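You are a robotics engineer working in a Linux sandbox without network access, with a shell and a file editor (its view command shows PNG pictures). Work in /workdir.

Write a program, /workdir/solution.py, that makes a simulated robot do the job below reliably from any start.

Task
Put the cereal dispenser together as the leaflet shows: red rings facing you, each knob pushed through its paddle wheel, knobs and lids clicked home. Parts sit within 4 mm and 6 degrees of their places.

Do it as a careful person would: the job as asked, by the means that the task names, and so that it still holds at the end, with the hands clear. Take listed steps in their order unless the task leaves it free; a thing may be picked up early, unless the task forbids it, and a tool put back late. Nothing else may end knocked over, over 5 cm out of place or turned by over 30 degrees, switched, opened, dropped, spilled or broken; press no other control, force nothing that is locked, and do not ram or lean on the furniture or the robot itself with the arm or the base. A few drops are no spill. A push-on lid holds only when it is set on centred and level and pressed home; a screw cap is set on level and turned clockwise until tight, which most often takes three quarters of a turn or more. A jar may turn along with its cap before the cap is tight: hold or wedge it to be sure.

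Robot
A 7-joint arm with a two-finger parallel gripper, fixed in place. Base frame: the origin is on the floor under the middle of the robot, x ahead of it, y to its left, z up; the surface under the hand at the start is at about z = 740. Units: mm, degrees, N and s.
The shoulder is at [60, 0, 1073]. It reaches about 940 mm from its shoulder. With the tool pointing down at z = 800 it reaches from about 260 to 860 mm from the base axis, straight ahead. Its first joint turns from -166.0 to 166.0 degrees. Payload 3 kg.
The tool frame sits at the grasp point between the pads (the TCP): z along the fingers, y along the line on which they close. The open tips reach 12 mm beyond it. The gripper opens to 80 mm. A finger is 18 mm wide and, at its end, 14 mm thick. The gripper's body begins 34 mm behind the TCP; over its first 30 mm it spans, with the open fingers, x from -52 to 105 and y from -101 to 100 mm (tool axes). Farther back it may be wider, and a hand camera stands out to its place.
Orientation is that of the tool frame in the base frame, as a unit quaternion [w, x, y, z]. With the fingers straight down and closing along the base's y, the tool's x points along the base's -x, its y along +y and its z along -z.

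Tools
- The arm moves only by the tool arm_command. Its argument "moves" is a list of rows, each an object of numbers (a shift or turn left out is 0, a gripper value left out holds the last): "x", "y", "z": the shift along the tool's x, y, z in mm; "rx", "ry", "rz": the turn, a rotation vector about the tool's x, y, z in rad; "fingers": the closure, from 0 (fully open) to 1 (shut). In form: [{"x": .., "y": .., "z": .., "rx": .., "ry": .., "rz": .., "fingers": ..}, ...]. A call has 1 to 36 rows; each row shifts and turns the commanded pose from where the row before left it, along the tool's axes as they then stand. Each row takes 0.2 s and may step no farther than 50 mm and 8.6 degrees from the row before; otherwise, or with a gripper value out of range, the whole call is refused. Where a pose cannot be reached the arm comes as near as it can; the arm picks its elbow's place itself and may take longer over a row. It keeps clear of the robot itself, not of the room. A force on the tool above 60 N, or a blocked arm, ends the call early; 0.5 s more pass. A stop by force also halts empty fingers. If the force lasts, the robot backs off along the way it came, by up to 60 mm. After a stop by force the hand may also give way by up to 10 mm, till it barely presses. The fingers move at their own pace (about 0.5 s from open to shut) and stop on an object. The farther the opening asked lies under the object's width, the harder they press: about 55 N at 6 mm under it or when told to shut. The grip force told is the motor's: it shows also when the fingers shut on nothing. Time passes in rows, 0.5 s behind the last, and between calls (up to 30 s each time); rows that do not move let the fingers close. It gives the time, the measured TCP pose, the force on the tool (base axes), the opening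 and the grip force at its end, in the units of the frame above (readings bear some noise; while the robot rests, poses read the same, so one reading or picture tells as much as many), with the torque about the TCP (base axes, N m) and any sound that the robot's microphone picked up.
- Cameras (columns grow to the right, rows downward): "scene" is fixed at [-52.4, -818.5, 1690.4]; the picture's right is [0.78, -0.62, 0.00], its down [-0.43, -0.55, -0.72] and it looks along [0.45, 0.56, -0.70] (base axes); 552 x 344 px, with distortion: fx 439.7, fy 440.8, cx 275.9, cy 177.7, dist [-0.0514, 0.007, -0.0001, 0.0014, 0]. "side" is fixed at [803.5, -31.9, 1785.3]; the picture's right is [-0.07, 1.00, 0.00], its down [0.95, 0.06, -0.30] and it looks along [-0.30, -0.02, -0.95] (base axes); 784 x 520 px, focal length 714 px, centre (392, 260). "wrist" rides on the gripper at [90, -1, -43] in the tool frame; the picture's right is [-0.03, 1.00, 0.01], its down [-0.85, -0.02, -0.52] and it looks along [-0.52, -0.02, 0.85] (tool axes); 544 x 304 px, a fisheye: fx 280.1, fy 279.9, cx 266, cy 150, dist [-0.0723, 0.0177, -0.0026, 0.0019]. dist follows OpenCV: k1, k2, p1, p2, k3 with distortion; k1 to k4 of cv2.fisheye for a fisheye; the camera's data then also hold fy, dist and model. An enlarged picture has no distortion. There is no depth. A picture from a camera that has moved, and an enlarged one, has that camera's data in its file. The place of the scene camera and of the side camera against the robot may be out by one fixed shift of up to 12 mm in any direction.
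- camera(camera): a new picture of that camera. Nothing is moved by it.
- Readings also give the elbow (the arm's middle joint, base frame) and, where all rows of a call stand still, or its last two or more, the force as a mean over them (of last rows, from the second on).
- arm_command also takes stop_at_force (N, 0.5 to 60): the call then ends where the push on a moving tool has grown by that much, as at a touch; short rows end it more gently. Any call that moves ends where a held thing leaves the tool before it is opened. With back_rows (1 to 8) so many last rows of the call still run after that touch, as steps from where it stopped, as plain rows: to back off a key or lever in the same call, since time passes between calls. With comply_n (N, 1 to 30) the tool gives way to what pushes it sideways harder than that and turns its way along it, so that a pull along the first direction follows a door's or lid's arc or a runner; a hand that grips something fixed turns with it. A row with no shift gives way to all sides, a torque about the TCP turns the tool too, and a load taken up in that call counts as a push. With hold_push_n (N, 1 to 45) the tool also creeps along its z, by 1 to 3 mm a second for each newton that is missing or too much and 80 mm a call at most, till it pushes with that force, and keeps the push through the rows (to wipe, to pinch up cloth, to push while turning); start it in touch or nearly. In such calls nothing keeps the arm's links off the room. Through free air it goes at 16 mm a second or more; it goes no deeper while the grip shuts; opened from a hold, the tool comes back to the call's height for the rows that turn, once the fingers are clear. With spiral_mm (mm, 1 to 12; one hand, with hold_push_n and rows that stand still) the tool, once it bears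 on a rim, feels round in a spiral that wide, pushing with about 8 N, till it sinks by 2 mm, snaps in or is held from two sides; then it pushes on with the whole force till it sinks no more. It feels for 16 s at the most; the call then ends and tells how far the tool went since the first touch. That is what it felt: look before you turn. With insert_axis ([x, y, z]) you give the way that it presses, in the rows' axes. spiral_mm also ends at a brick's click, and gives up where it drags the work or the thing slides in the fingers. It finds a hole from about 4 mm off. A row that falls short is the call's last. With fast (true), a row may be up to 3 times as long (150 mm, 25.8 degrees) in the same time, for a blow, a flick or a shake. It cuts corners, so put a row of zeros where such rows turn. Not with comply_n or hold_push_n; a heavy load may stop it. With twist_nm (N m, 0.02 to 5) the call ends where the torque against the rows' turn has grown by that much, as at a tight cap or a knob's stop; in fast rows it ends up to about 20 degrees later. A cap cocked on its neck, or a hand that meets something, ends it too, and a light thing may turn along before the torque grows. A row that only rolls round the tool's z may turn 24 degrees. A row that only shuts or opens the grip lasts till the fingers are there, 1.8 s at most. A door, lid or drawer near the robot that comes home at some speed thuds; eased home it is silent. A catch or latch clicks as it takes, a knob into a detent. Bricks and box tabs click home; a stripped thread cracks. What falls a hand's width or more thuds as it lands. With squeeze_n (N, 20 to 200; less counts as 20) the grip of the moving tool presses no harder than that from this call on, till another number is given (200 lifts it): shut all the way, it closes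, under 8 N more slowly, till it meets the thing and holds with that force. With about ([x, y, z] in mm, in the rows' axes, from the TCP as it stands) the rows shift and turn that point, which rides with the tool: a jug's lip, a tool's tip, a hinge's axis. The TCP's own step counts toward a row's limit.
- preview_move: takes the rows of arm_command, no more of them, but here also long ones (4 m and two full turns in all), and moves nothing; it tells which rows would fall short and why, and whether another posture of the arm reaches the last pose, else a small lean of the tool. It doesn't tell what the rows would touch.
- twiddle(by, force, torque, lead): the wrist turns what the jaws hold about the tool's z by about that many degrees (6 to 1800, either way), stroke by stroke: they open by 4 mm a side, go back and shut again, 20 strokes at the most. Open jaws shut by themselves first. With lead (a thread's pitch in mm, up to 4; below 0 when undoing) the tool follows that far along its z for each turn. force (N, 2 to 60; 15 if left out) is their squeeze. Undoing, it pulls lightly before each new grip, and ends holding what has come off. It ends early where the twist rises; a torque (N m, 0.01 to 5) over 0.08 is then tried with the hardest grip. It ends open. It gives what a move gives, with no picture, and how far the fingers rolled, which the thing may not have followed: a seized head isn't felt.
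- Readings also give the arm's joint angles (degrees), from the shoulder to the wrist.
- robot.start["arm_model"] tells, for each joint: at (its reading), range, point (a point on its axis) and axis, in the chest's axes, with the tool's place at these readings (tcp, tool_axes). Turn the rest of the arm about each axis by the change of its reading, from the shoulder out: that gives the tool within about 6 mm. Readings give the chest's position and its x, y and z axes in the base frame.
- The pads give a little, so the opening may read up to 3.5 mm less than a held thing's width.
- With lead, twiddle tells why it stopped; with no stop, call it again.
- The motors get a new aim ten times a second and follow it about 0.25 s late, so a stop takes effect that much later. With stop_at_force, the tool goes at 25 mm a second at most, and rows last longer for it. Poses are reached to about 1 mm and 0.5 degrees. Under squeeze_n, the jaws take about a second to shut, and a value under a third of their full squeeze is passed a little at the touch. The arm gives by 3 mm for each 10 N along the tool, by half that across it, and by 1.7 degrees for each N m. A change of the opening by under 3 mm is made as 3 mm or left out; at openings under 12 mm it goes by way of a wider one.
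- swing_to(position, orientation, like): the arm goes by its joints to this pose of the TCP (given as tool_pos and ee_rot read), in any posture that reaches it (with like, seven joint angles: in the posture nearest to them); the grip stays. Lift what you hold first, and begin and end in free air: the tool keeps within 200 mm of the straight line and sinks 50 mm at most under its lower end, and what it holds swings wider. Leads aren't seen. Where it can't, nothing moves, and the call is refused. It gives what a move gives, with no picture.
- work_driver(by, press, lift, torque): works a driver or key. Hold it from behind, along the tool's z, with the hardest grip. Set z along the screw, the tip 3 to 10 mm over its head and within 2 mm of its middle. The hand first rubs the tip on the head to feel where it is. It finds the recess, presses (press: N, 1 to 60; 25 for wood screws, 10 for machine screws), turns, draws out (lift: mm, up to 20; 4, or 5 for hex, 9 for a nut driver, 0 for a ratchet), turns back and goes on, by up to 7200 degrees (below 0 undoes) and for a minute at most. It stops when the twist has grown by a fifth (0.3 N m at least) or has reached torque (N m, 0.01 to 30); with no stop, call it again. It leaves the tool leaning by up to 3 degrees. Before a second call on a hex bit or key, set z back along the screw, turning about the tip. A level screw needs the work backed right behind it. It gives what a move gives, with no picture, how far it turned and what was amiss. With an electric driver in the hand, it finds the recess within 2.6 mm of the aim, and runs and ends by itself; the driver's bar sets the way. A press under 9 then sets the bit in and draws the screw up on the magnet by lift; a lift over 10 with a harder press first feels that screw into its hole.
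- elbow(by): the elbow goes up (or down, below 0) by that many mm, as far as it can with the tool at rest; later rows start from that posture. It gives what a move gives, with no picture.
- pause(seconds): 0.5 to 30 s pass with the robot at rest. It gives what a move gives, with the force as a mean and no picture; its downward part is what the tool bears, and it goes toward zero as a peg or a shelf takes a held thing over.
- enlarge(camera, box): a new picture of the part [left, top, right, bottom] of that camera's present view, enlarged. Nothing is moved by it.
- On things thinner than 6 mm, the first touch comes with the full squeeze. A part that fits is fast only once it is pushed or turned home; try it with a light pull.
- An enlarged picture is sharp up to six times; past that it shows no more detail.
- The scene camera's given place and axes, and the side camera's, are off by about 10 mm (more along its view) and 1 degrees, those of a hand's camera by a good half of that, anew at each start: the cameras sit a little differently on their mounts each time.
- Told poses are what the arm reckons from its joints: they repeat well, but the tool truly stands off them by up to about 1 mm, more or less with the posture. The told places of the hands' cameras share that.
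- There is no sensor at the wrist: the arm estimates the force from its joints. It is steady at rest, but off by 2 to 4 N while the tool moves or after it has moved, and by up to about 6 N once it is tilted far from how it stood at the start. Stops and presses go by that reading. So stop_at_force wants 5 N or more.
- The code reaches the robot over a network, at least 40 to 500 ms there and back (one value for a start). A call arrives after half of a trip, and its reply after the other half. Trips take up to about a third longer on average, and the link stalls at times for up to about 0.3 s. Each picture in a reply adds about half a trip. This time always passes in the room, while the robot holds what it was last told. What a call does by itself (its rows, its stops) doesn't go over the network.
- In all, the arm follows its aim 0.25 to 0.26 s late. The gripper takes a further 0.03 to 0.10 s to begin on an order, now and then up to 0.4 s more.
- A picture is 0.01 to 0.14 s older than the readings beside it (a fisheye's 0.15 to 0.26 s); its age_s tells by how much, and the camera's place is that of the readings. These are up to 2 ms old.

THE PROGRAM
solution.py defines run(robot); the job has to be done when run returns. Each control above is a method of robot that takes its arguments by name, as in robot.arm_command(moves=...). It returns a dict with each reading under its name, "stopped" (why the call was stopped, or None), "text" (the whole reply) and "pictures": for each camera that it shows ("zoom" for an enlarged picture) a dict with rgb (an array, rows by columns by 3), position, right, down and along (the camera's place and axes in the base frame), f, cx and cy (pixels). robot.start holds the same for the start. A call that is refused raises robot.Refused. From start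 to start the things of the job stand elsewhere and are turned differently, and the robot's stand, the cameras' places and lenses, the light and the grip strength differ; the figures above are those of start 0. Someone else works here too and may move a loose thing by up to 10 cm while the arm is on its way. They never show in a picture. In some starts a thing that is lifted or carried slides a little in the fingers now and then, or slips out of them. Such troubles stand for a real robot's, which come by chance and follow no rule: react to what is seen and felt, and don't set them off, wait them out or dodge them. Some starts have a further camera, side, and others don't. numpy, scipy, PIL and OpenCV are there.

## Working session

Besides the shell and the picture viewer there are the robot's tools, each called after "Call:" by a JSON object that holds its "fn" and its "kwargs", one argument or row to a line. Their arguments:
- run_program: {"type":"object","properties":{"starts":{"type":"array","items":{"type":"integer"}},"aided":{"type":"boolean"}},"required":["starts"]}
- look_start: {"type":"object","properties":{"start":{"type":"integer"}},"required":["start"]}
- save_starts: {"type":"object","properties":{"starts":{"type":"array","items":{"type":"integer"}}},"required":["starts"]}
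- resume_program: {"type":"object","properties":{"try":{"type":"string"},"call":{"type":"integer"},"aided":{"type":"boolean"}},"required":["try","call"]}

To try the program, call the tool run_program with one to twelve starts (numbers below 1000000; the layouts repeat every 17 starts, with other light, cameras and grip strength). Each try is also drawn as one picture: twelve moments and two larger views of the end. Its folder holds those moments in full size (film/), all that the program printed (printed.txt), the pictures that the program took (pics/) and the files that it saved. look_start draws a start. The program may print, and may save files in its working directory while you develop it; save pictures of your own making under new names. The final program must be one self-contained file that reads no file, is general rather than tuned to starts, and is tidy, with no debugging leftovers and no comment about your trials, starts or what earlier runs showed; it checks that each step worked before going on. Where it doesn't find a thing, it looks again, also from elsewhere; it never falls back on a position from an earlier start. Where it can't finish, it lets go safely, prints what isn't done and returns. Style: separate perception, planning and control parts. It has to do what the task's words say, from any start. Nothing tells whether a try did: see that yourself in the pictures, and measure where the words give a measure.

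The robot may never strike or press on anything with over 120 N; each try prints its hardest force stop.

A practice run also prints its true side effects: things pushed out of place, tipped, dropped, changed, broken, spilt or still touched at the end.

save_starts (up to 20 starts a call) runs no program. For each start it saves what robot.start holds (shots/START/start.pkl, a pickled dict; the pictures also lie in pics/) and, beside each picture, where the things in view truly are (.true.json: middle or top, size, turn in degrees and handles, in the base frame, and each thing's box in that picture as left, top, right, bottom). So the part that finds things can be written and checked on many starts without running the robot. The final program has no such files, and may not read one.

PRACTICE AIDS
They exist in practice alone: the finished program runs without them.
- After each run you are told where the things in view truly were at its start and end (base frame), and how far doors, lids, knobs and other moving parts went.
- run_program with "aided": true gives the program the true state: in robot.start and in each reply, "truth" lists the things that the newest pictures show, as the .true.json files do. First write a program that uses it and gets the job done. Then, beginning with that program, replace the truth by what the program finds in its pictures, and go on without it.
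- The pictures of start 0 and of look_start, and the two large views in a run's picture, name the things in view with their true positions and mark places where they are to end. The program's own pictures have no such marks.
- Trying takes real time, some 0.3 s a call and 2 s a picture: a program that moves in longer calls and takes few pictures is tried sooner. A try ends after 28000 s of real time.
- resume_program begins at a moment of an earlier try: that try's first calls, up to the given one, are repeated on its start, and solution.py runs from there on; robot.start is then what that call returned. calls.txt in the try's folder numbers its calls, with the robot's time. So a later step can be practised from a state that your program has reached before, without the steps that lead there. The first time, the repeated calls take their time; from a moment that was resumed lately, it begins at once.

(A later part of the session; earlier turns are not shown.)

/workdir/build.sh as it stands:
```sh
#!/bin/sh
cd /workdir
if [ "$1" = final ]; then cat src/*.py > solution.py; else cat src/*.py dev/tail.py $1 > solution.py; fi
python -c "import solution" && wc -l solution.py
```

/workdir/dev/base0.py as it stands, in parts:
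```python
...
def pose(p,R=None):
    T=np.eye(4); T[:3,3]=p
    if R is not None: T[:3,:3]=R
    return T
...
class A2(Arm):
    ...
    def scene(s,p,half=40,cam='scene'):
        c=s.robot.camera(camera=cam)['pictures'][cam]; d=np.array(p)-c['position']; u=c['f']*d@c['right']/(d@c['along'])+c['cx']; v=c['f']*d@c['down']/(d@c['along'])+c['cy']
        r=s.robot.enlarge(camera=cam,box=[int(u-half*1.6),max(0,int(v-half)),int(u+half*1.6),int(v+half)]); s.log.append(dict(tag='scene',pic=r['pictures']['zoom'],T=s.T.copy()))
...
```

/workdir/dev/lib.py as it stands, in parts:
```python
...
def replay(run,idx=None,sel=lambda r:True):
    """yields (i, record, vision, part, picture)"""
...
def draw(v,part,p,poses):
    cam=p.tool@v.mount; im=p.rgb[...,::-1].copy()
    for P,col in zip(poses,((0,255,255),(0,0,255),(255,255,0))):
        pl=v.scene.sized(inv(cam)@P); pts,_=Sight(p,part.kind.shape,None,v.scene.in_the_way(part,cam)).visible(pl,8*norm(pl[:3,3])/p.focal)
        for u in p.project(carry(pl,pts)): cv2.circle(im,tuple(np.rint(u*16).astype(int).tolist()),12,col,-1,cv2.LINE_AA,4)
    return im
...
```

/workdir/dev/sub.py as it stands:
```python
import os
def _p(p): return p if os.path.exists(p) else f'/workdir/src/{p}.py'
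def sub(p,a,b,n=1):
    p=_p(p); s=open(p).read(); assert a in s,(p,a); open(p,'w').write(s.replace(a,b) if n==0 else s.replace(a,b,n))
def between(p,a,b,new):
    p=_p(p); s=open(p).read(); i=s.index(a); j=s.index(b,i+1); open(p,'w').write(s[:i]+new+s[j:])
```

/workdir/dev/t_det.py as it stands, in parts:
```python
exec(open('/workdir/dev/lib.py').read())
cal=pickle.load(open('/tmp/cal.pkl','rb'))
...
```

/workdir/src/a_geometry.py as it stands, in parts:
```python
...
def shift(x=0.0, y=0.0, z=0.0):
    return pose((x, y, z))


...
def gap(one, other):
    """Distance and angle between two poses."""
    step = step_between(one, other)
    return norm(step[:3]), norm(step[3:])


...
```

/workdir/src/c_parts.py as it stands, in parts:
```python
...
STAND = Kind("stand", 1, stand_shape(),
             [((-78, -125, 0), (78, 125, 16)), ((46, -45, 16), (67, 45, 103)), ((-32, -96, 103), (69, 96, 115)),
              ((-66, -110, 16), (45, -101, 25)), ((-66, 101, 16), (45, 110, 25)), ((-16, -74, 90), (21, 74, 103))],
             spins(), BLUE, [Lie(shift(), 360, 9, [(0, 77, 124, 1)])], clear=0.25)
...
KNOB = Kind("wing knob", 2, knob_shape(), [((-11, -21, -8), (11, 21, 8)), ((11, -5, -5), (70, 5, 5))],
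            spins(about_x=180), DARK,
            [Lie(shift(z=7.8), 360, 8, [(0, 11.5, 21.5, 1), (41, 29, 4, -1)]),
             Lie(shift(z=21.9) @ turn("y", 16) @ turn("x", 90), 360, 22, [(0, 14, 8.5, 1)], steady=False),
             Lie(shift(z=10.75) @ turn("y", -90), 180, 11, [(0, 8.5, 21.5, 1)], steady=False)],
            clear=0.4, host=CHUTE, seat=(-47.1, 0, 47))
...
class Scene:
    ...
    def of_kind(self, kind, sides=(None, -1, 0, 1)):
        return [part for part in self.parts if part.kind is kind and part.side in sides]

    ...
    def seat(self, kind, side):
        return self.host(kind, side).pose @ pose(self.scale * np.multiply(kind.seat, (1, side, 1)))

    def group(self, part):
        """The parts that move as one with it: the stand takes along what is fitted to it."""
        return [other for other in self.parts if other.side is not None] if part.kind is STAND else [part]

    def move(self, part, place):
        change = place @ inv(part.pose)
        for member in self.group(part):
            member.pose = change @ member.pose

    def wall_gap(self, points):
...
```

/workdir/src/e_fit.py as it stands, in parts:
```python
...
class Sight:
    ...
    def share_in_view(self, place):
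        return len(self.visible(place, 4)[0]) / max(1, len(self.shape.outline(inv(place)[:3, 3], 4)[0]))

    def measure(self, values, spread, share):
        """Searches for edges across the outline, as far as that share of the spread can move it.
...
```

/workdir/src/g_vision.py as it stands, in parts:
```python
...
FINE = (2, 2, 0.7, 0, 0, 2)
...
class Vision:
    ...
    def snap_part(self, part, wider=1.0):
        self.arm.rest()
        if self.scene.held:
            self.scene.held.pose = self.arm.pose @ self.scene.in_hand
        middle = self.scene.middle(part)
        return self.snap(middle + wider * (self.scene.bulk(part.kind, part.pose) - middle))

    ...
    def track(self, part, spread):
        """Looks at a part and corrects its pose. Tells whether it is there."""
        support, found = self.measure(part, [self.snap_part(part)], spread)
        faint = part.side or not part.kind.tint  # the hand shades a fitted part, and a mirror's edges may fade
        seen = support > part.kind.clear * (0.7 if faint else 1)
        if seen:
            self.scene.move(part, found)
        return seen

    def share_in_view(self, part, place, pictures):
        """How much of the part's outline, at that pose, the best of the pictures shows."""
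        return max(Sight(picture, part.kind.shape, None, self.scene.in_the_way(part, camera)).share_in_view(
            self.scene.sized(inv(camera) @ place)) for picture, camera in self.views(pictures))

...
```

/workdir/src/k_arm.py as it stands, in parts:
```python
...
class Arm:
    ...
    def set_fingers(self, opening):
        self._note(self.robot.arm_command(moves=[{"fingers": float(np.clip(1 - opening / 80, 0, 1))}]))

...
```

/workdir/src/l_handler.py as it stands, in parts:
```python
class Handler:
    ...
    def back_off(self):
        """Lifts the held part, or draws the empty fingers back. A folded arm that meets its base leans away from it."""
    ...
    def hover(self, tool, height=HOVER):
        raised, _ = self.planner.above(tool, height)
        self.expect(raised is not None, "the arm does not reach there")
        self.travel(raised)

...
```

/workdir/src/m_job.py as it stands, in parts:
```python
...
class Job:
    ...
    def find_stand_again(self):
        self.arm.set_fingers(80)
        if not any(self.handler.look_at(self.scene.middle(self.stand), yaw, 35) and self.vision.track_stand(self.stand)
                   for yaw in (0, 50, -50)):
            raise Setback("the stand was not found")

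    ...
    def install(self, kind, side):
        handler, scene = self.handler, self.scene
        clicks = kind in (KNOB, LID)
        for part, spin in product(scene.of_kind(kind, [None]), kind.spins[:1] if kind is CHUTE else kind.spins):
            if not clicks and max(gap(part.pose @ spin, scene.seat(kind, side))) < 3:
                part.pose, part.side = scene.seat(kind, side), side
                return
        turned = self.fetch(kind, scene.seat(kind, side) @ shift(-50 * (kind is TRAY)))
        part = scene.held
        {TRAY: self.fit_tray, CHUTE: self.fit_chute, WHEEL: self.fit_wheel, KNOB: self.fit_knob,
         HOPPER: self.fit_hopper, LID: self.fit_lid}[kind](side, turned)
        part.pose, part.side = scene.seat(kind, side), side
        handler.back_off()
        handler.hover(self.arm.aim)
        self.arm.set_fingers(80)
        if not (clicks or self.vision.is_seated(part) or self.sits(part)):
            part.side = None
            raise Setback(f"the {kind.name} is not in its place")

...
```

View /tmp/m.png

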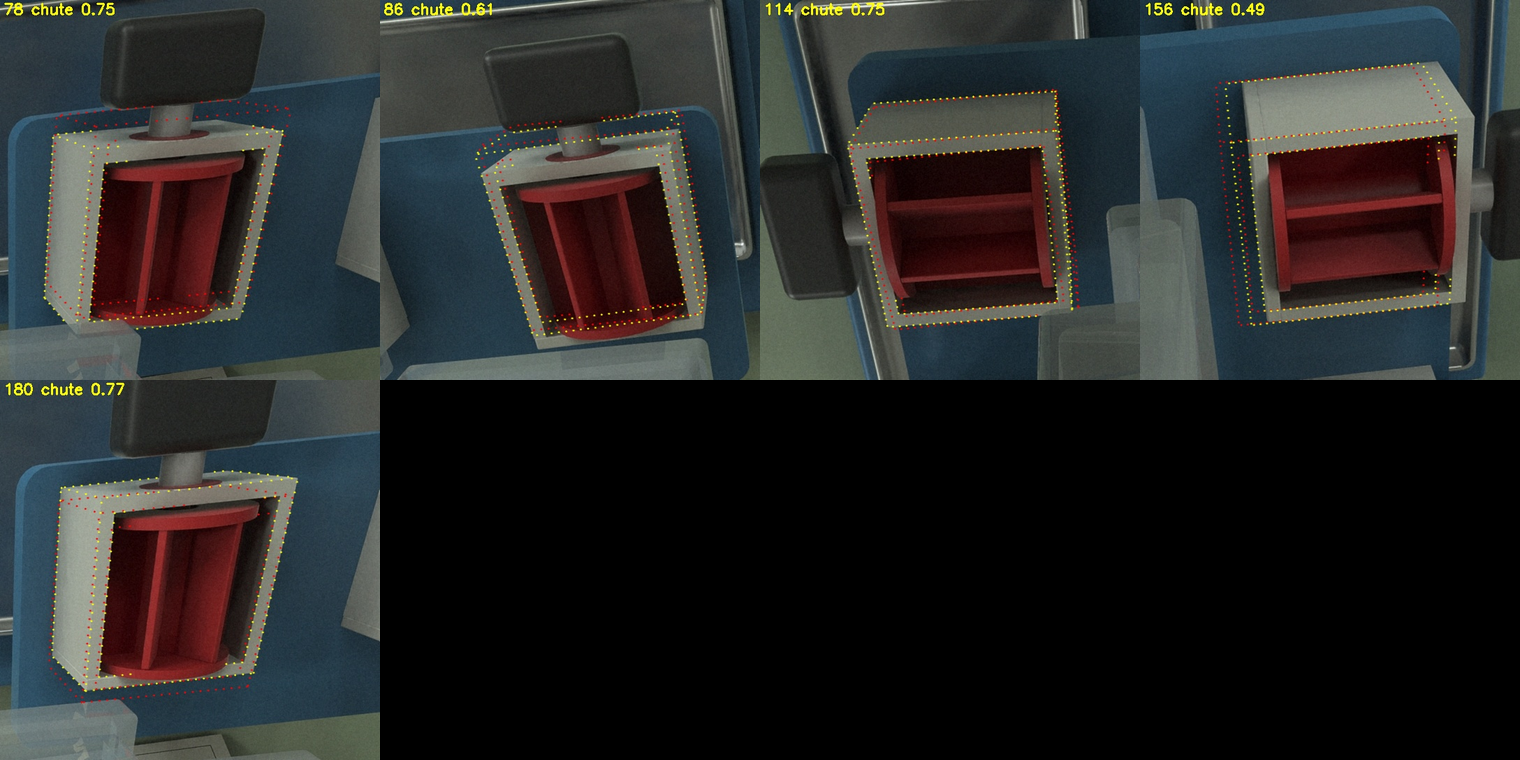

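```bash
cd /workdir && cat > /tmp/e.py <<'E'
exec(open('/workdir/dev/sub.py').read())
sub('g_vision','''        """Looks at a part and corrects its pose. Tells whether it is there."""
        support, found = self.measure(part, [self.snap_part(part)], spread)
''','''        """Looks at a part and corrects its pose. Tells whether it is there.

        A fitted part may have slid back under the pushes on the knobs, and then the whole dispenser has.
        """
        picture, stand, fits = self.snap_part(part), self.scene.of_kind(STAND)[0], []
        before = part.pose
        for slid in (12, 8, 4, -4, 0) if part.side else (0,):
            part.pose = before @ shift(slid)
            support, found = self.measure(part, [picture], spread)
            fits.append((support - 0.04 * bool(slid), found))
        support, found = max(fits, key=itemgetter(0))
''')
sub('g_vision','''        if seen:
            self.scene.move(part, found)
''','''        if seen and part.side:
            self.scene.move(stand, shift(*(found - before)[:2, 3]) @ stand.pose)
        if seen:
            self.scene.move(part, found)
''')
E
python /tmp/e.py; cat > /tmp/t7.py <<'E'
exec(open('/workdir/dev/lib.py').read())
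res={}
for f in sorted(glob.glob('/workdir/runs/0[67]*/fits.pkl'))[-16:]:
    run=f.split('/')[-2]
    for i,r,v,part,p in replay(run,sel=lambda r:r['where']=='bring/sight' and not r['held']):
        part.side=1; v.snap_part=lambda part:p; keep=[(q,q.pose) for q in v.scene.parts]
        for off in (0,7,13):
            for q,P in keep: q.pose=(pose(-off*r['pose'][:3,0]) if q.side is not None else np.eye(4))@P
            v.track(part,FINE); e=norm((part.pose-r['found'])[:2,3]); res.setdefault((r['kind'],off),[]).append(e)
            if e>1.5: print(run,i,r['kind'],off,round(e,1),round(r['sup'],2))
for k,e in res.items(): print(k,len(e),np.percentile(e,[50,95,100]))
E
timeout 560 python /tmp/t7.py | tail -20
```

```text
068_start221 64 chute 0 7.6 0.62
068_start221 71 chute 0 8.1 0.55
068_start225 71 chute 7 3.8 0.6
068_start229 70 chute 0 4.7 0.57
068_start229 83 chute 0 4.4 0.6
069_start227 45 hopper 13 1.8 0.45
071_start237 101 hopper 13 13.7 0.43
073_start246 100 hopper 7 7.0 0.74
077_start258 76 chute 7 4.0 0.64
077_start263 28 stand 13 16.4 0.4
077_start263 106 hopper 0 10.6 0.62
('stand', 0) 26 [0.   0.13 0.31]
('stand', 7) 26 [0.06 0.31 0.81]
('stand', 13) 26 [ 0.22  0.73 16.4 ]
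('chute', 0) 85 [0.   0.   8.12]
('chute', 7) 85 [0.01 0.11 3.96]
('chute', 13) 85 [0.01 0.07 0.31]
('hopper', 0) 32 [ 0.    0.16 10.56]
('hopper', 7) 32 [0.02 0.32 6.98]
('hopper', 13) 32 [ 0.02  0.88 13.7 ]
```

```bash
cd /workdir && cat > /tmp/t8.py <<'E'
exec(open('/workdir/dev/lib.py').read())
ims=[]
for run,idx in (('068_start221',[64,71]),('068_start229',[70,83]),('077_start263',[106]),('073_start246',[100])):
    for i,r,v,part,p in replay(run,idx):
        part.side=1; o=[]
        for s in (12,8,4,-4,0):
            part.pose=r['pose']@shift(s); sup,f=v.measure(part,[p],FINE); o.append((s,round(sup,2),round(float((inv(r['pose'])@f)[0,3]),1),round(float(v.share_in_view(part,f,[p])),2)))
        print(run,i,[tuple(map(float,x)) for x in o])
        v.snap_part=lambda part:p; v.track(part,FINE)
        ims.append(cv2.resize(draw(v,part,p,[part.pose,r['found']]),(440,440),interpolation=cv2.INTER_AREA))
cv2.imwrite('/tmp/m.png',np.vstack([np.hstack(ims[:3]),np.hstack(ims[3:])]))
E
python /tmp/t8.py; cat src/e_fit.py | sed -n '40,88p'
```

```text
068_start221 64 [(12.0, 0.16, 9.9, 0.5), (8.0, 0.7, 8.7, 0.59), (4.0, 0.62, 1.1, 0.87), (-4.0, 0.62, 1.0, 0.87), (0.0, 0.62, 1.1, 0.87)]
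068_start221 71 [(12.0, 0.19, 12.5, 0.48), (8.0, 0.7, 9.0, 0.59), (4.0, 0.55, 0.9, 0.87), (-4.0, 0.55, 0.9, 0.87), (0.0, 0.55, 0.9, 0.87)]
068_start229 70 [(12.0, 0.49, 9.4, 0.75), (8.0, 0.67, 5.0, 0.73), (4.0, 0.57, 0.3, 0.76), (-4.0, 0.57, 0.3, 0.76), (0.0, 0.57, 0.3, 0.76)]
068_start229 83 [(12.0, 0.47, 9.0, 0.76), (8.0, 0.67, 4.6, 0.73), (4.0, 0.6, 0.1, 0.77), (-4.0, 0.6, 0.1, 0.77), (0.0, 0.6, 0.1, 0.77)]
077_start263 106 [(12.0, 0.71, 11.3, 0.72), (8.0, 0.71, 11.3, 0.72), (4.0, 0.62, 0.8, 1.0), (-4.0, 0.62, 0.7, 1.0), (0.0, 0.62, 0.8, 1.0)]
073_start246 100 [(12.0, 0.72, 10.6, 0.74), (8.0, 0.75, 6.7, 0.76), (4.0, 0.74, -0.3, 1.0), (-4.0, 0.74, -0.3, 1.0), (0.0, 0.74, -0.3, 1.0)]

def agreement(offsets, clarity, predicted, width):
    return (clarity * np.exp(-0.5 * ((offsets - predicted[..., None]) / width) ** 2)).max(-1)


def settle(motion, offsets, clarity, step, so_far, widths):
    """Least squares that weighs each edge by how well it already agrees; values are in units of the spread."""
    for width in widths:
        misses = offsets - (motion @ step)[:, None]
        weights = clarity * np.exp(-0.5 * (misses / width) ** 2)
        weights /= (weights.sum(1, keepdims=True) + 0.15) * 6 * width ** 2
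        stiffness = motion.T @ (motion * weights.sum(1)[:, None]) + np.eye(len(step))
        step = step + np.linalg.solve(stiffness, motion.T @ (weights * misses).sum(1) - so_far - step)
    return step


def likely_steps(motion, offsets, clarity, share):
    """Out of many trial steps, the few that put most of the outline on edges."""
    thin = slice(None, None, max(1, len(motion) // 250))
    motion, offsets, clarity = motion[thin], offsets[thin], clarity[thin]
    trials = share * np.random.default_rng(0).standard_normal((3000, motion.shape[1]))
    table = agreement(offsets, clarity, np.arange(-25.0, 26)[:, None], 1.8)
    cells = np.clip(np.rint(trials @ motion.T).astype(int) + 25, 0, 50)
    return trials[np.argsort(-np.take_along_axis(table, cells, 0).mean(1))[:8]]


def fit(sights, spread):
    """The values, each expected within its spread of zero, that lay the shapes on the pictures' edges.

    With them comes their support: the mean clarity of the edges under the fitted outline. It is less where the
    edges of one direction are missing, as they are for a part that was slid along its own side.
    """
    spread = np.asarray(spread, float)
    so_far = np.zeros(len(spread))
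    for share in (1.0, 0.3, 0.08, 0.0):
        measured = [found for sight in sights if (found := sight.measure(so_far * spread, spread, share))]
        if not measured:
            return 0 * spread, 0.0
        motion, offsets, clarity = map(np.concatenate, zip(*measured))
        starts = [0 * spread, *(likely_steps(motion, offsets, clarity, share) if share > 0.1 else [])]
        steps = [settle(motion, offsets, clarity, start, so_far, (2.2, 1.8, 1.5, 1.2, 1, 1, 1)) for start in starts]
        supports = [agreement(offsets, clarity, motion @ step, 1.2).mean() for step in steps]
        best = np.argmax([support - 0.002 * norm(so_far + step) ** 2 for support, step in zip(supports, steps)])
        so_far = so_far + steps[best]
    agreed = agreement(offsets, clarity, motion @ steps[best], 1.2)
    ways = (motion[:, :2] / spread[:2] @ circle(1, 0)[:, :2].T) ** 2
    return so_far * spread, min(supports[best], 1.5 * np.min(agreed @ ways / (ways.sum(0) + 1e-9)))
```

View /tmp/m.png

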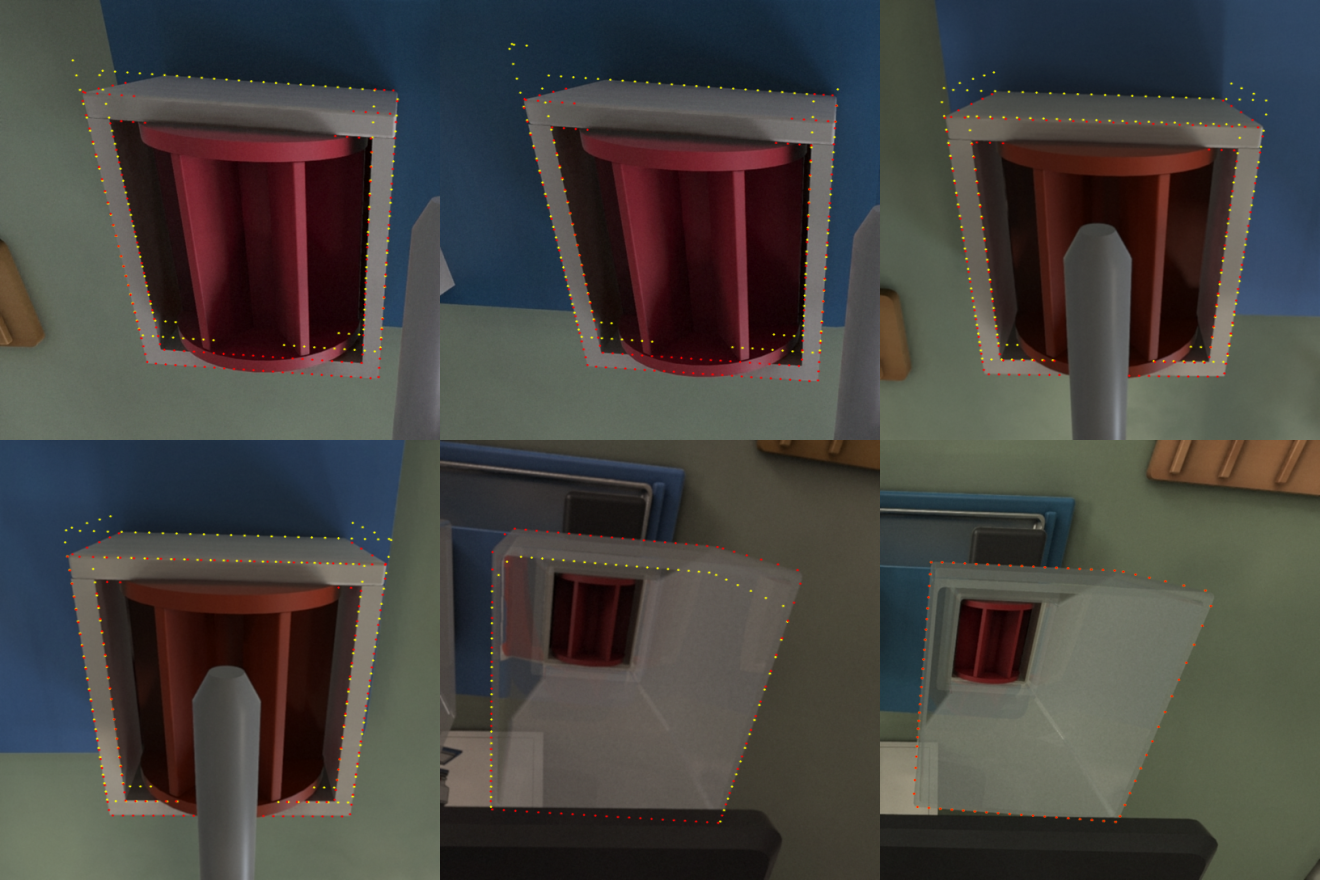

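```bash
cd /workdir && cp old/src_077/g_vision.py src/g_vision.py && cat > /tmp/e.py <<'E'
exec(open('/workdir/dev/sub.py').read())
sub('c_parts','''        change = place @ inv(part.pose)
        for member in self.group(part):
            member.pose = change @ member.pose
''','''        """Gives the part a new pose. What is fitted to it goes along to its seat."""
        part.pose = place
        for other in self.parts:
            if other.kind.host is part.kind and other.side is not None and part.side in (0, other.side):
                self.move(other, self.seat(other.kind, other.side))
''')
sub('m_job','''        part.pose, part.side = scene.seat(kind, side), side
        handler.back_off()
        handler.hover(self.arm.aim)
        self.arm.set_fingers(80)
''','''        stand_slid = kind is KNOB and gap(part.pose, scene.seat(kind, side))[0] > 2.5
        part.pose, part.side = scene.seat(kind, side), side
        handler.back_off()
        handler.hover(self.arm.aim)
        self.arm.set_fingers(80)
        if stand_slid:
            self.find_stand_again()
''')
E
python /tmp/e.py; diff -r old/src_077 src | grep '^[<>]' | cut -c1-130; awk 'length>120' src/*.py; ./build.sh
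```

```text
<         change = place @ inv(part.pose)
<         for member in self.group(part):
<             member.pose = change @ member.pose
>         """Gives the part a new pose. What is fitted to it goes along to its seat."""
>         part.pose = place
>         for other in self.parts:
>             if other.kind.host is part.kind and other.side is not None and part.side in (0, other.side):
>                 self.move(other, self.seat(other.kind, other.side))
<         ways = [grip((x, y, (14.5 + abs(pitch) / 11) / scale), 0, pitch, 2.7, play=20)
>         ways = [grip((x, y, (15.8 + abs(pitch) / 11) / scale), 0, pitch, 2.7, play=20)
<         points = carry(tool, np.r_[self.body, self.camera + self.vision.mount[:3, 3]])
>         points = carry(tool, np.r_[self.body, self.camera + self.vision.told_mount[:3, 3]])
>         stand_slid = kind is KNOB and gap(part.pose, scene.seat(kind, side))[0] > 2.5
>         if stand_slid:
>             self.find_stand_again()
2116 solution.py
```

Call:
{"fn": "run_program", "kwargs": {
  "starts": [255,260,266,267,268,269]
}}

```text
start 255: the program ran to its end; ended at 807 s after 506 calls; force stops 0; side effects: none; picture: runs/080_start255/film.png
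truly, at the start (base frame, mm): dispenser stand middle [599.0, -103.0, 798.0], turned -96.0 degrees; crumb tray middle [417.0, -48.0, 749.0], turned 81.0 degrees; chute middle [417.0, 179.0, 770.0], turned -95.0 degrees; paddle wheel middle [549.0, 245.0, 770.0], turned 87.0 degrees; clear hopper middle [658.0, 156.0, 808.0], turned -23.0 degrees; chute middle [461.0, 256.0, 770.0], turned -74.0 degrees; paddle wheel middle [544.0, 165.0, 770.0], turned 87.0 degrees; clear hopper middle [669.0, 302.0, 808.0], turned 43.0 degrees; wing knob middle [389.0, -242.0, 748.0], turned -118.0 degrees; square lid middle [595.0, -339.0, 757.0], turned -96.0 degrees; wing knob middle [317.0, -316.0, 748.0], turned -92.0 degrees; square lid middle [425.0, -343.0, 757.0], turned -105.0 degrees; wheel rest middle [547.0, 205.0, 746.0], turned -93.0 degrees; leaflet middle [817.0, -271.0, 868.0], turned -94.0 degrees
truly, at the end (base frame, mm): dispenser stand middle [603.0, -103.0, 798.0], turned -97.0 degrees; crumb tray middle [592.0, -102.0, 765.0], turned 83.0 degrees; chute middle [612.0, -48.0, 865.0], turned -97.0 degrees; paddle wheel middle [600.0, -160.0, 882.0], turned 84.0 degrees; clear hopper middle [598.0, -160.0, 956.0], turned -6.0 degrees; chute middle [599.0, -160.0, 865.0], turned -96.0 degrees; paddle wheel middle [613.0, -48.0, 882.0], turned 83.0 degrees; clear hopper middle [611.0, -48.0, 956.0], turned -97.0 degrees; wing knob middle [594.0, -46.0, 882.0], turned -97.0 degrees; square lid middle [598.0, -160.0, 1033.0], turned -6.0 degrees; wing knob middle [581.0, -158.0, 882.0], turned -96.0 degrees; square lid middle [611.0, -48.0, 1033.0], turned -7.0 degrees
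The dispenser is put together.

start 260: the program ran to its end; ended at 1191 s after 606 calls; force stops 0; side effects: none; picture: runs/080_start260/film.png
truly, at the start (base frame, mm): dispenser stand middle [624.0, 183.0, 798.0], turned -90.0 degrees; crumb tray middle [369.0, 113.0, 747.0], turned -76.0 degrees; chute middle [304.0, 290.0, 769.0], turned -50.0 degrees; paddle wheel middle [408.0, 449.0, 769.0], turned 81.0 degrees; clear hopper middle [525.0, 412.0, 809.0], turned -94.0 degrees; chute middle [274.0, 451.0, 769.0], turned -58.0 degrees; paddle wheel middle [395.0, 366.0, 769.0], turned 81.0 degrees; clear hopper middle [648.0, 411.0, 809.0], turned 4.0 degrees; wing knob middle [374.0, -68.0, 746.0], turned -106.0 degrees; square lid middle [662.0, -55.0, 756.0], turned -162.0 degrees; wing knob middle [468.0, -211.0, 746.0], turned -79.0 degrees; square lid middle [623.0, -204.0, 756.0], turned -174.0 degrees; wheel rest middle [402.0, 408.0, 745.0], turned -99.0 degrees
truly, at the end (base frame, mm): dispenser stand middle [625.0, 183.0, 798.0], turned -90.0 degrees; crumb tray middle [614.0, 183.0, 764.0], turned -90.0 degrees; chute middle [628.0, 125.0, 869.0], turned -90.0 degrees; paddle wheel middle [629.0, 243.0, 886.0], turned 90.0 degrees; clear hopper middle [627.0, 126.0, 964.0], turned -90.0 degrees; chute middle [628.0, 242.0, 869.0], turned -90.0 degrees; paddle wheel middle [629.0, 125.0, 887.0], turned 90.0 degrees; clear hopper middle [628.0, 242.0, 964.0], turned -91.0 degrees; wing knob middle [609.0, 243.0, 887.0], turned -90.0 degrees; square lid middle [627.0, 126.0, 1045.0], turned -91.0 degrees; wing knob middle [609.0, 125.0, 887.0], turned -90.0 degrees; square lid middle [628.0, 242.0, 1045.0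], turned -91.0 degrees
Setback: the crumb tray is not where it was.
The dispenser is put together.

start 266: the program ran to its end; ended at 857 s after 522 calls; force stops 0; side effects: none; picture: runs/080_start266/film.png
truly, at the start (base frame, mm): dispenser stand middle [654.0, -87.0, 791.0], turned -86.0 degrees; crumb tray middle [463.0, -18.0, 742.0], turned -104.0 degrees; chute middle [443.0, 167.0, 763.0], turned -98.0 degrees; paddle wheel middle [601.0, 260.0, 763.0], turned 66.0 degrees; clear hopper middle [777.0, 115.0, 801.0], turned 108.0 degrees; chute middle [504.0, 295.0, 763.0], turned -111.0 degrees; paddle wheel middle [568.0, 187.0, 763.0], turned 66.0 degrees; clear hopper middle [713.0, 281.0, 801.0], turned -100.0 degrees; wing knob middle [410.0, -167.0, 741.0], turned -64.0 degrees; square lid middle [626.0, -339.0, 750.0], turned 95.0 degrees; wing knob middle [494.0, -295.0, 741.0], turned -96.0 degrees; square lid middle [468.0, -388.0, 750.0], turned 155.0 degrees; thumb nut middle [346.0, -458.0, 742.0], turned -127.0 degrees; thumb nut middle [447.0, -500.0, 742.0], turned -129.0 degrees; axle keeper middle [309.0, -571.0, 749.0], turned -96.0 degrees; long roller middle [502.0, -581.0, 760.0], turned 21.0 degrees
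truly, at the end (base frame, mm): dispenser stand middle [655.0, -87.0, 791.0], turned -86.0 degrees; crumb tray middle [644.0, -88.0, 758.0], turned -86.0 degrees; chute middle [662.0, -143.0, 859.0], turned -86.0 degrees; paddle wheel middle [654.0, -30.0, 876.0], turned 93.0 degrees; clear hopper middle [662.0, -144.0, 950.0], turned 94.0 degrees; chute middle [653.0, -30.0, 859.0], turned -87.0 degrees; paddle wheel middle [663.0, -143.0, 876.0], turned -86.0 degrees; clear hopper middle [652.0, -30.0, 950.0], turned -177.0 degrees; wing knob middle [635.0, -31.0, 876.0], turned -87.0 degrees; square lid middle [662.0, -144.0, 1028.0], turned 94.0 degrees; wing knob middle [644.0, -145.0, 876.0], turned -86.0 degrees; square lid middle [652.0, -30.0, 1028.0], turned -87.0 degrees
The dispenser is put together.

start 267: the program ran to its end; ended at 776 s after 487 calls; force stops 0; side effects: none; picture: runs/080_start267/film.png
truly, at the start (base frame, mm): dispenser stand middle [665.0, 16.0, 806.0], turned -83.0 degrees; crumb tray middle [488.0, 37.0, 759.0], turned -77.0 degrees; chute middle [409.0, 233.0, 779.0], turned -78.0 degrees; paddle wheel middle [515.0, 359.0, 779.0], turned -87.0 degrees; clear hopper middle [780.0, 222.0, 815.0], turned 30.0 degrees; chute middle [387.0, 397.0, 779.0], turned -97.0 degrees; paddle wheel middle [515.0, 282.0, 779.0], turned 89.0 degrees; clear hopper middle [695.0, 367.0, 815.0], turned 156.0 degrees; wing knob middle [446.0, -146.0, 758.0], turned -89.0 degrees; square lid middle [614.0, -189.0, 766.0], turned 47.0 degrees; wing knob middle [428.0, -233.0, 758.0], turned -102.0 degrees; square lid middle [422.0, -346.0, 766.0], turned 171.0 degrees; thumb nut middle [442.0, -436.0, 758.0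], turned -121.0 degrees; thumb nut middle [507.0, -483.0, 758.0], turned -99.0 degrees; long roller middle [588.0, -488.0, 775.0], turned 125.0 degrees
truly, at the end (base frame, mm): dispenser stand middle [666.0, 16.0, 806.0], turned -83.0 degrees; crumb tray middle [656.0, 14.0, 774.0], turned -83.0 degrees; chute middle [675.0, -37.0, 871.0], turned -83.0 degrees; paddle wheel middle [676.0, -37.0, 887.0], turned 97.0 degrees; clear hopper middle [676.0, -38.0, 959.0], turned 7.0 degrees; chute middle [661.0, 71.0, 871.0], turned -83.0 degrees; paddle wheel middle [662.0, 71.0, 887.0], turned -83.0 degrees; clear hopper middle [660.0, 71.0, 959.0], turned 97.0 degrees; wing knob middle [644.0, 69.0, 888.0], turned -83.0 degrees; square lid middle [660.0, 71.0, 1034.0], turned 97.0 degrees; wing knob middle [658.0, -40.0, 888.0], turned -83.0 degrees; square lid middle [676.0, -38.0, 1034.0], turned -83.0 degrees
The dispenser is put together.

start 268: the program ran to its end; ended at 1133 s after 621 calls; force stops 0; side effects: none; picture: runs/080_start268/film.png
truly, at the start (base frame, mm): dispenser stand middle [595.0, 79.0, 796.0], turned -96.0 degrees; crumb tray middle [415.0, 160.0, 746.0], turned -106.0 degrees; chute middle [381.0, 323.0, 768.0], turned -76.0 degrees; paddle wheel middle [546.0, 411.0, 768.0], turned 59.0 degrees; clear hopper middle [695.0, 354.0, 806.0], turned -107.0 degrees; chute middle [430.0, 454.0, 768.0], turned -70.0 degrees; paddle wheel middle [505.0, 341.0, 768.0], turned 59.0 degrees; clear hopper middle [695.0, 492.0, 806.0], turned -22.0 degrees; wing knob middle [428.0, -50.0, 745.0], turned -55.0 degrees; square lid middle [616.0, -175.0, 755.0], turned -155.0 degrees; wing knob middle [405.0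, -146.0, 745.0], turned -82.0 degrees; square lid middle [420.0, -243.0, 755.0], turned 22.0 degrees; wheel rest middle [526.0, 376.0, 744.0], turned -121.0 degrees
truly, at the end (base frame, mm): dispenser stand middle [596.0, 79.0, 796.0], turned -96.0 degrees; crumb tray middle [585.0, 80.0, 763.0], turned 84.0 degrees; chute middle [593.0, 23.0, 864.0], turned -95.0 degrees; paddle wheel middle [605.0, 135.0, 881.0], turned 84.0 degrees; clear hopper middle [592.0, 24.0, 956.0], turned -95.0 degrees; chute middle [604.0, 136.0, 864.0], turned -96.0 degrees; paddle wheel middle [594.0, 23.0, 881.0], turned 85.0 degrees; clear hopper middle [603.0, 135.0, 956.0], turned -96.0 degrees; wing knob middle [574.0, 25.0, 881.0], turned -95.0 degrees; square lid middle [592.0, 24.0, 1033.0], turned -96.0 degrees; wing knob middle [585.0, 137.0, 881.0], turned -96.0 degrees; square lid middle [603.0, 135.0, 1033.0], turned 84.0 degrees
Setback: the crumb tray is not where it was.
The dispenser is put together.

start 269: the program ran to its end; ended at 797 s after 529 calls; force stops 0; side effects: none; picture: runs/080_start269/film.png
truly, at the start (base frame, mm): dispenser stand middle [779.0, 70.0, 792.0], turned 107.0 degrees; crumb tray middle [591.0, 107.0, 746.0], turned -70.0 degrees; chute middle [468.0, 296.0, 766.0], turned -93.0 degrees; paddle wheel middle [576.0, 376.0, 766.0], turned 84.0 degrees; clear hopper middle [765.0, 296.0, 802.0], turned -28.0 degrees; chute middle [446.0, 381.0, 766.0], turned -128.0 degrees; paddle wheel middle [568.0, 300.0, 766.0], turned -97.0 degrees; clear hopper middle [749.0, 452.0, 802.0], turned 29.0 degrees; wing knob middle [569.0, -49.0, 745.0], turned -90.0 degrees; square lid middle [825.0, -149.0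, 754.0], turned -71.0 degrees; wing knob middle [588.0, -152.0, 745.0], turned -78.0 degrees; square lid middle [699.0, -137.0, 754.0], turned -68.0 degrees; wheel rest middle [572.0, 338.0, 744.0], turned -96.0 degrees
truly, at the end (base frame, mm): dispenser stand middle [786.0, 71.0, 792.0], turned -72.0 degrees; crumb tray middle [776.0, 69.0, 761.0], turned -72.0 degrees; chute middle [804.0, 21.0, 857.0], turned -73.0 degrees; paddle wheel middle [805.0, 21.0, 873.0], turned -73.0 degrees; clear hopper middle [804.0, 21.0, 943.0], turned -73.0 degrees; chute middle [771.0, 124.0, 857.0], turned -72.0 degrees; paddle wheel middle [772.0, 124.0, 873.0], turned 108.0 degrees; clear hopper middle [771.0, 124.0, 943.0], turned -72.0 degrees; wing knob middle [755.0, 118.0, 873.0], turned -72.0 degrees; square lid middle [804.0, 21.0, 1016.0], turned -73.0 degrees; wing knob middle [787.0, 16.0, 873.0], turned -73.0 degrees; square lid middle [771.0, 124.0, 1016.0], turned 18.0 degrees
The dispenser is put together.
```

```bash
cd /workdir && cat build.sh && ./build.sh final && wc -l solution.py && python -c "import ast,sys; ast.parse(open('solution.py').read()); print('ok')" && grep -n -E "open\(|pickle|truth|imwrite|\.save\(|np\.load|json" solution.py | head -20; python -m pyflakes solution.py 2>&1 | head
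```

```text
#!/bin/sh
cd /workdir
if [ "$1" = final ]; then cat src/*.py > solution.py; else cat src/*.py dev/tail.py $1 > solution.py; fi
python -c "import solution" && wc -l solution.py
2042 solution.py
2042 solution.py
ok
python3.13: No module named pyflakes
```

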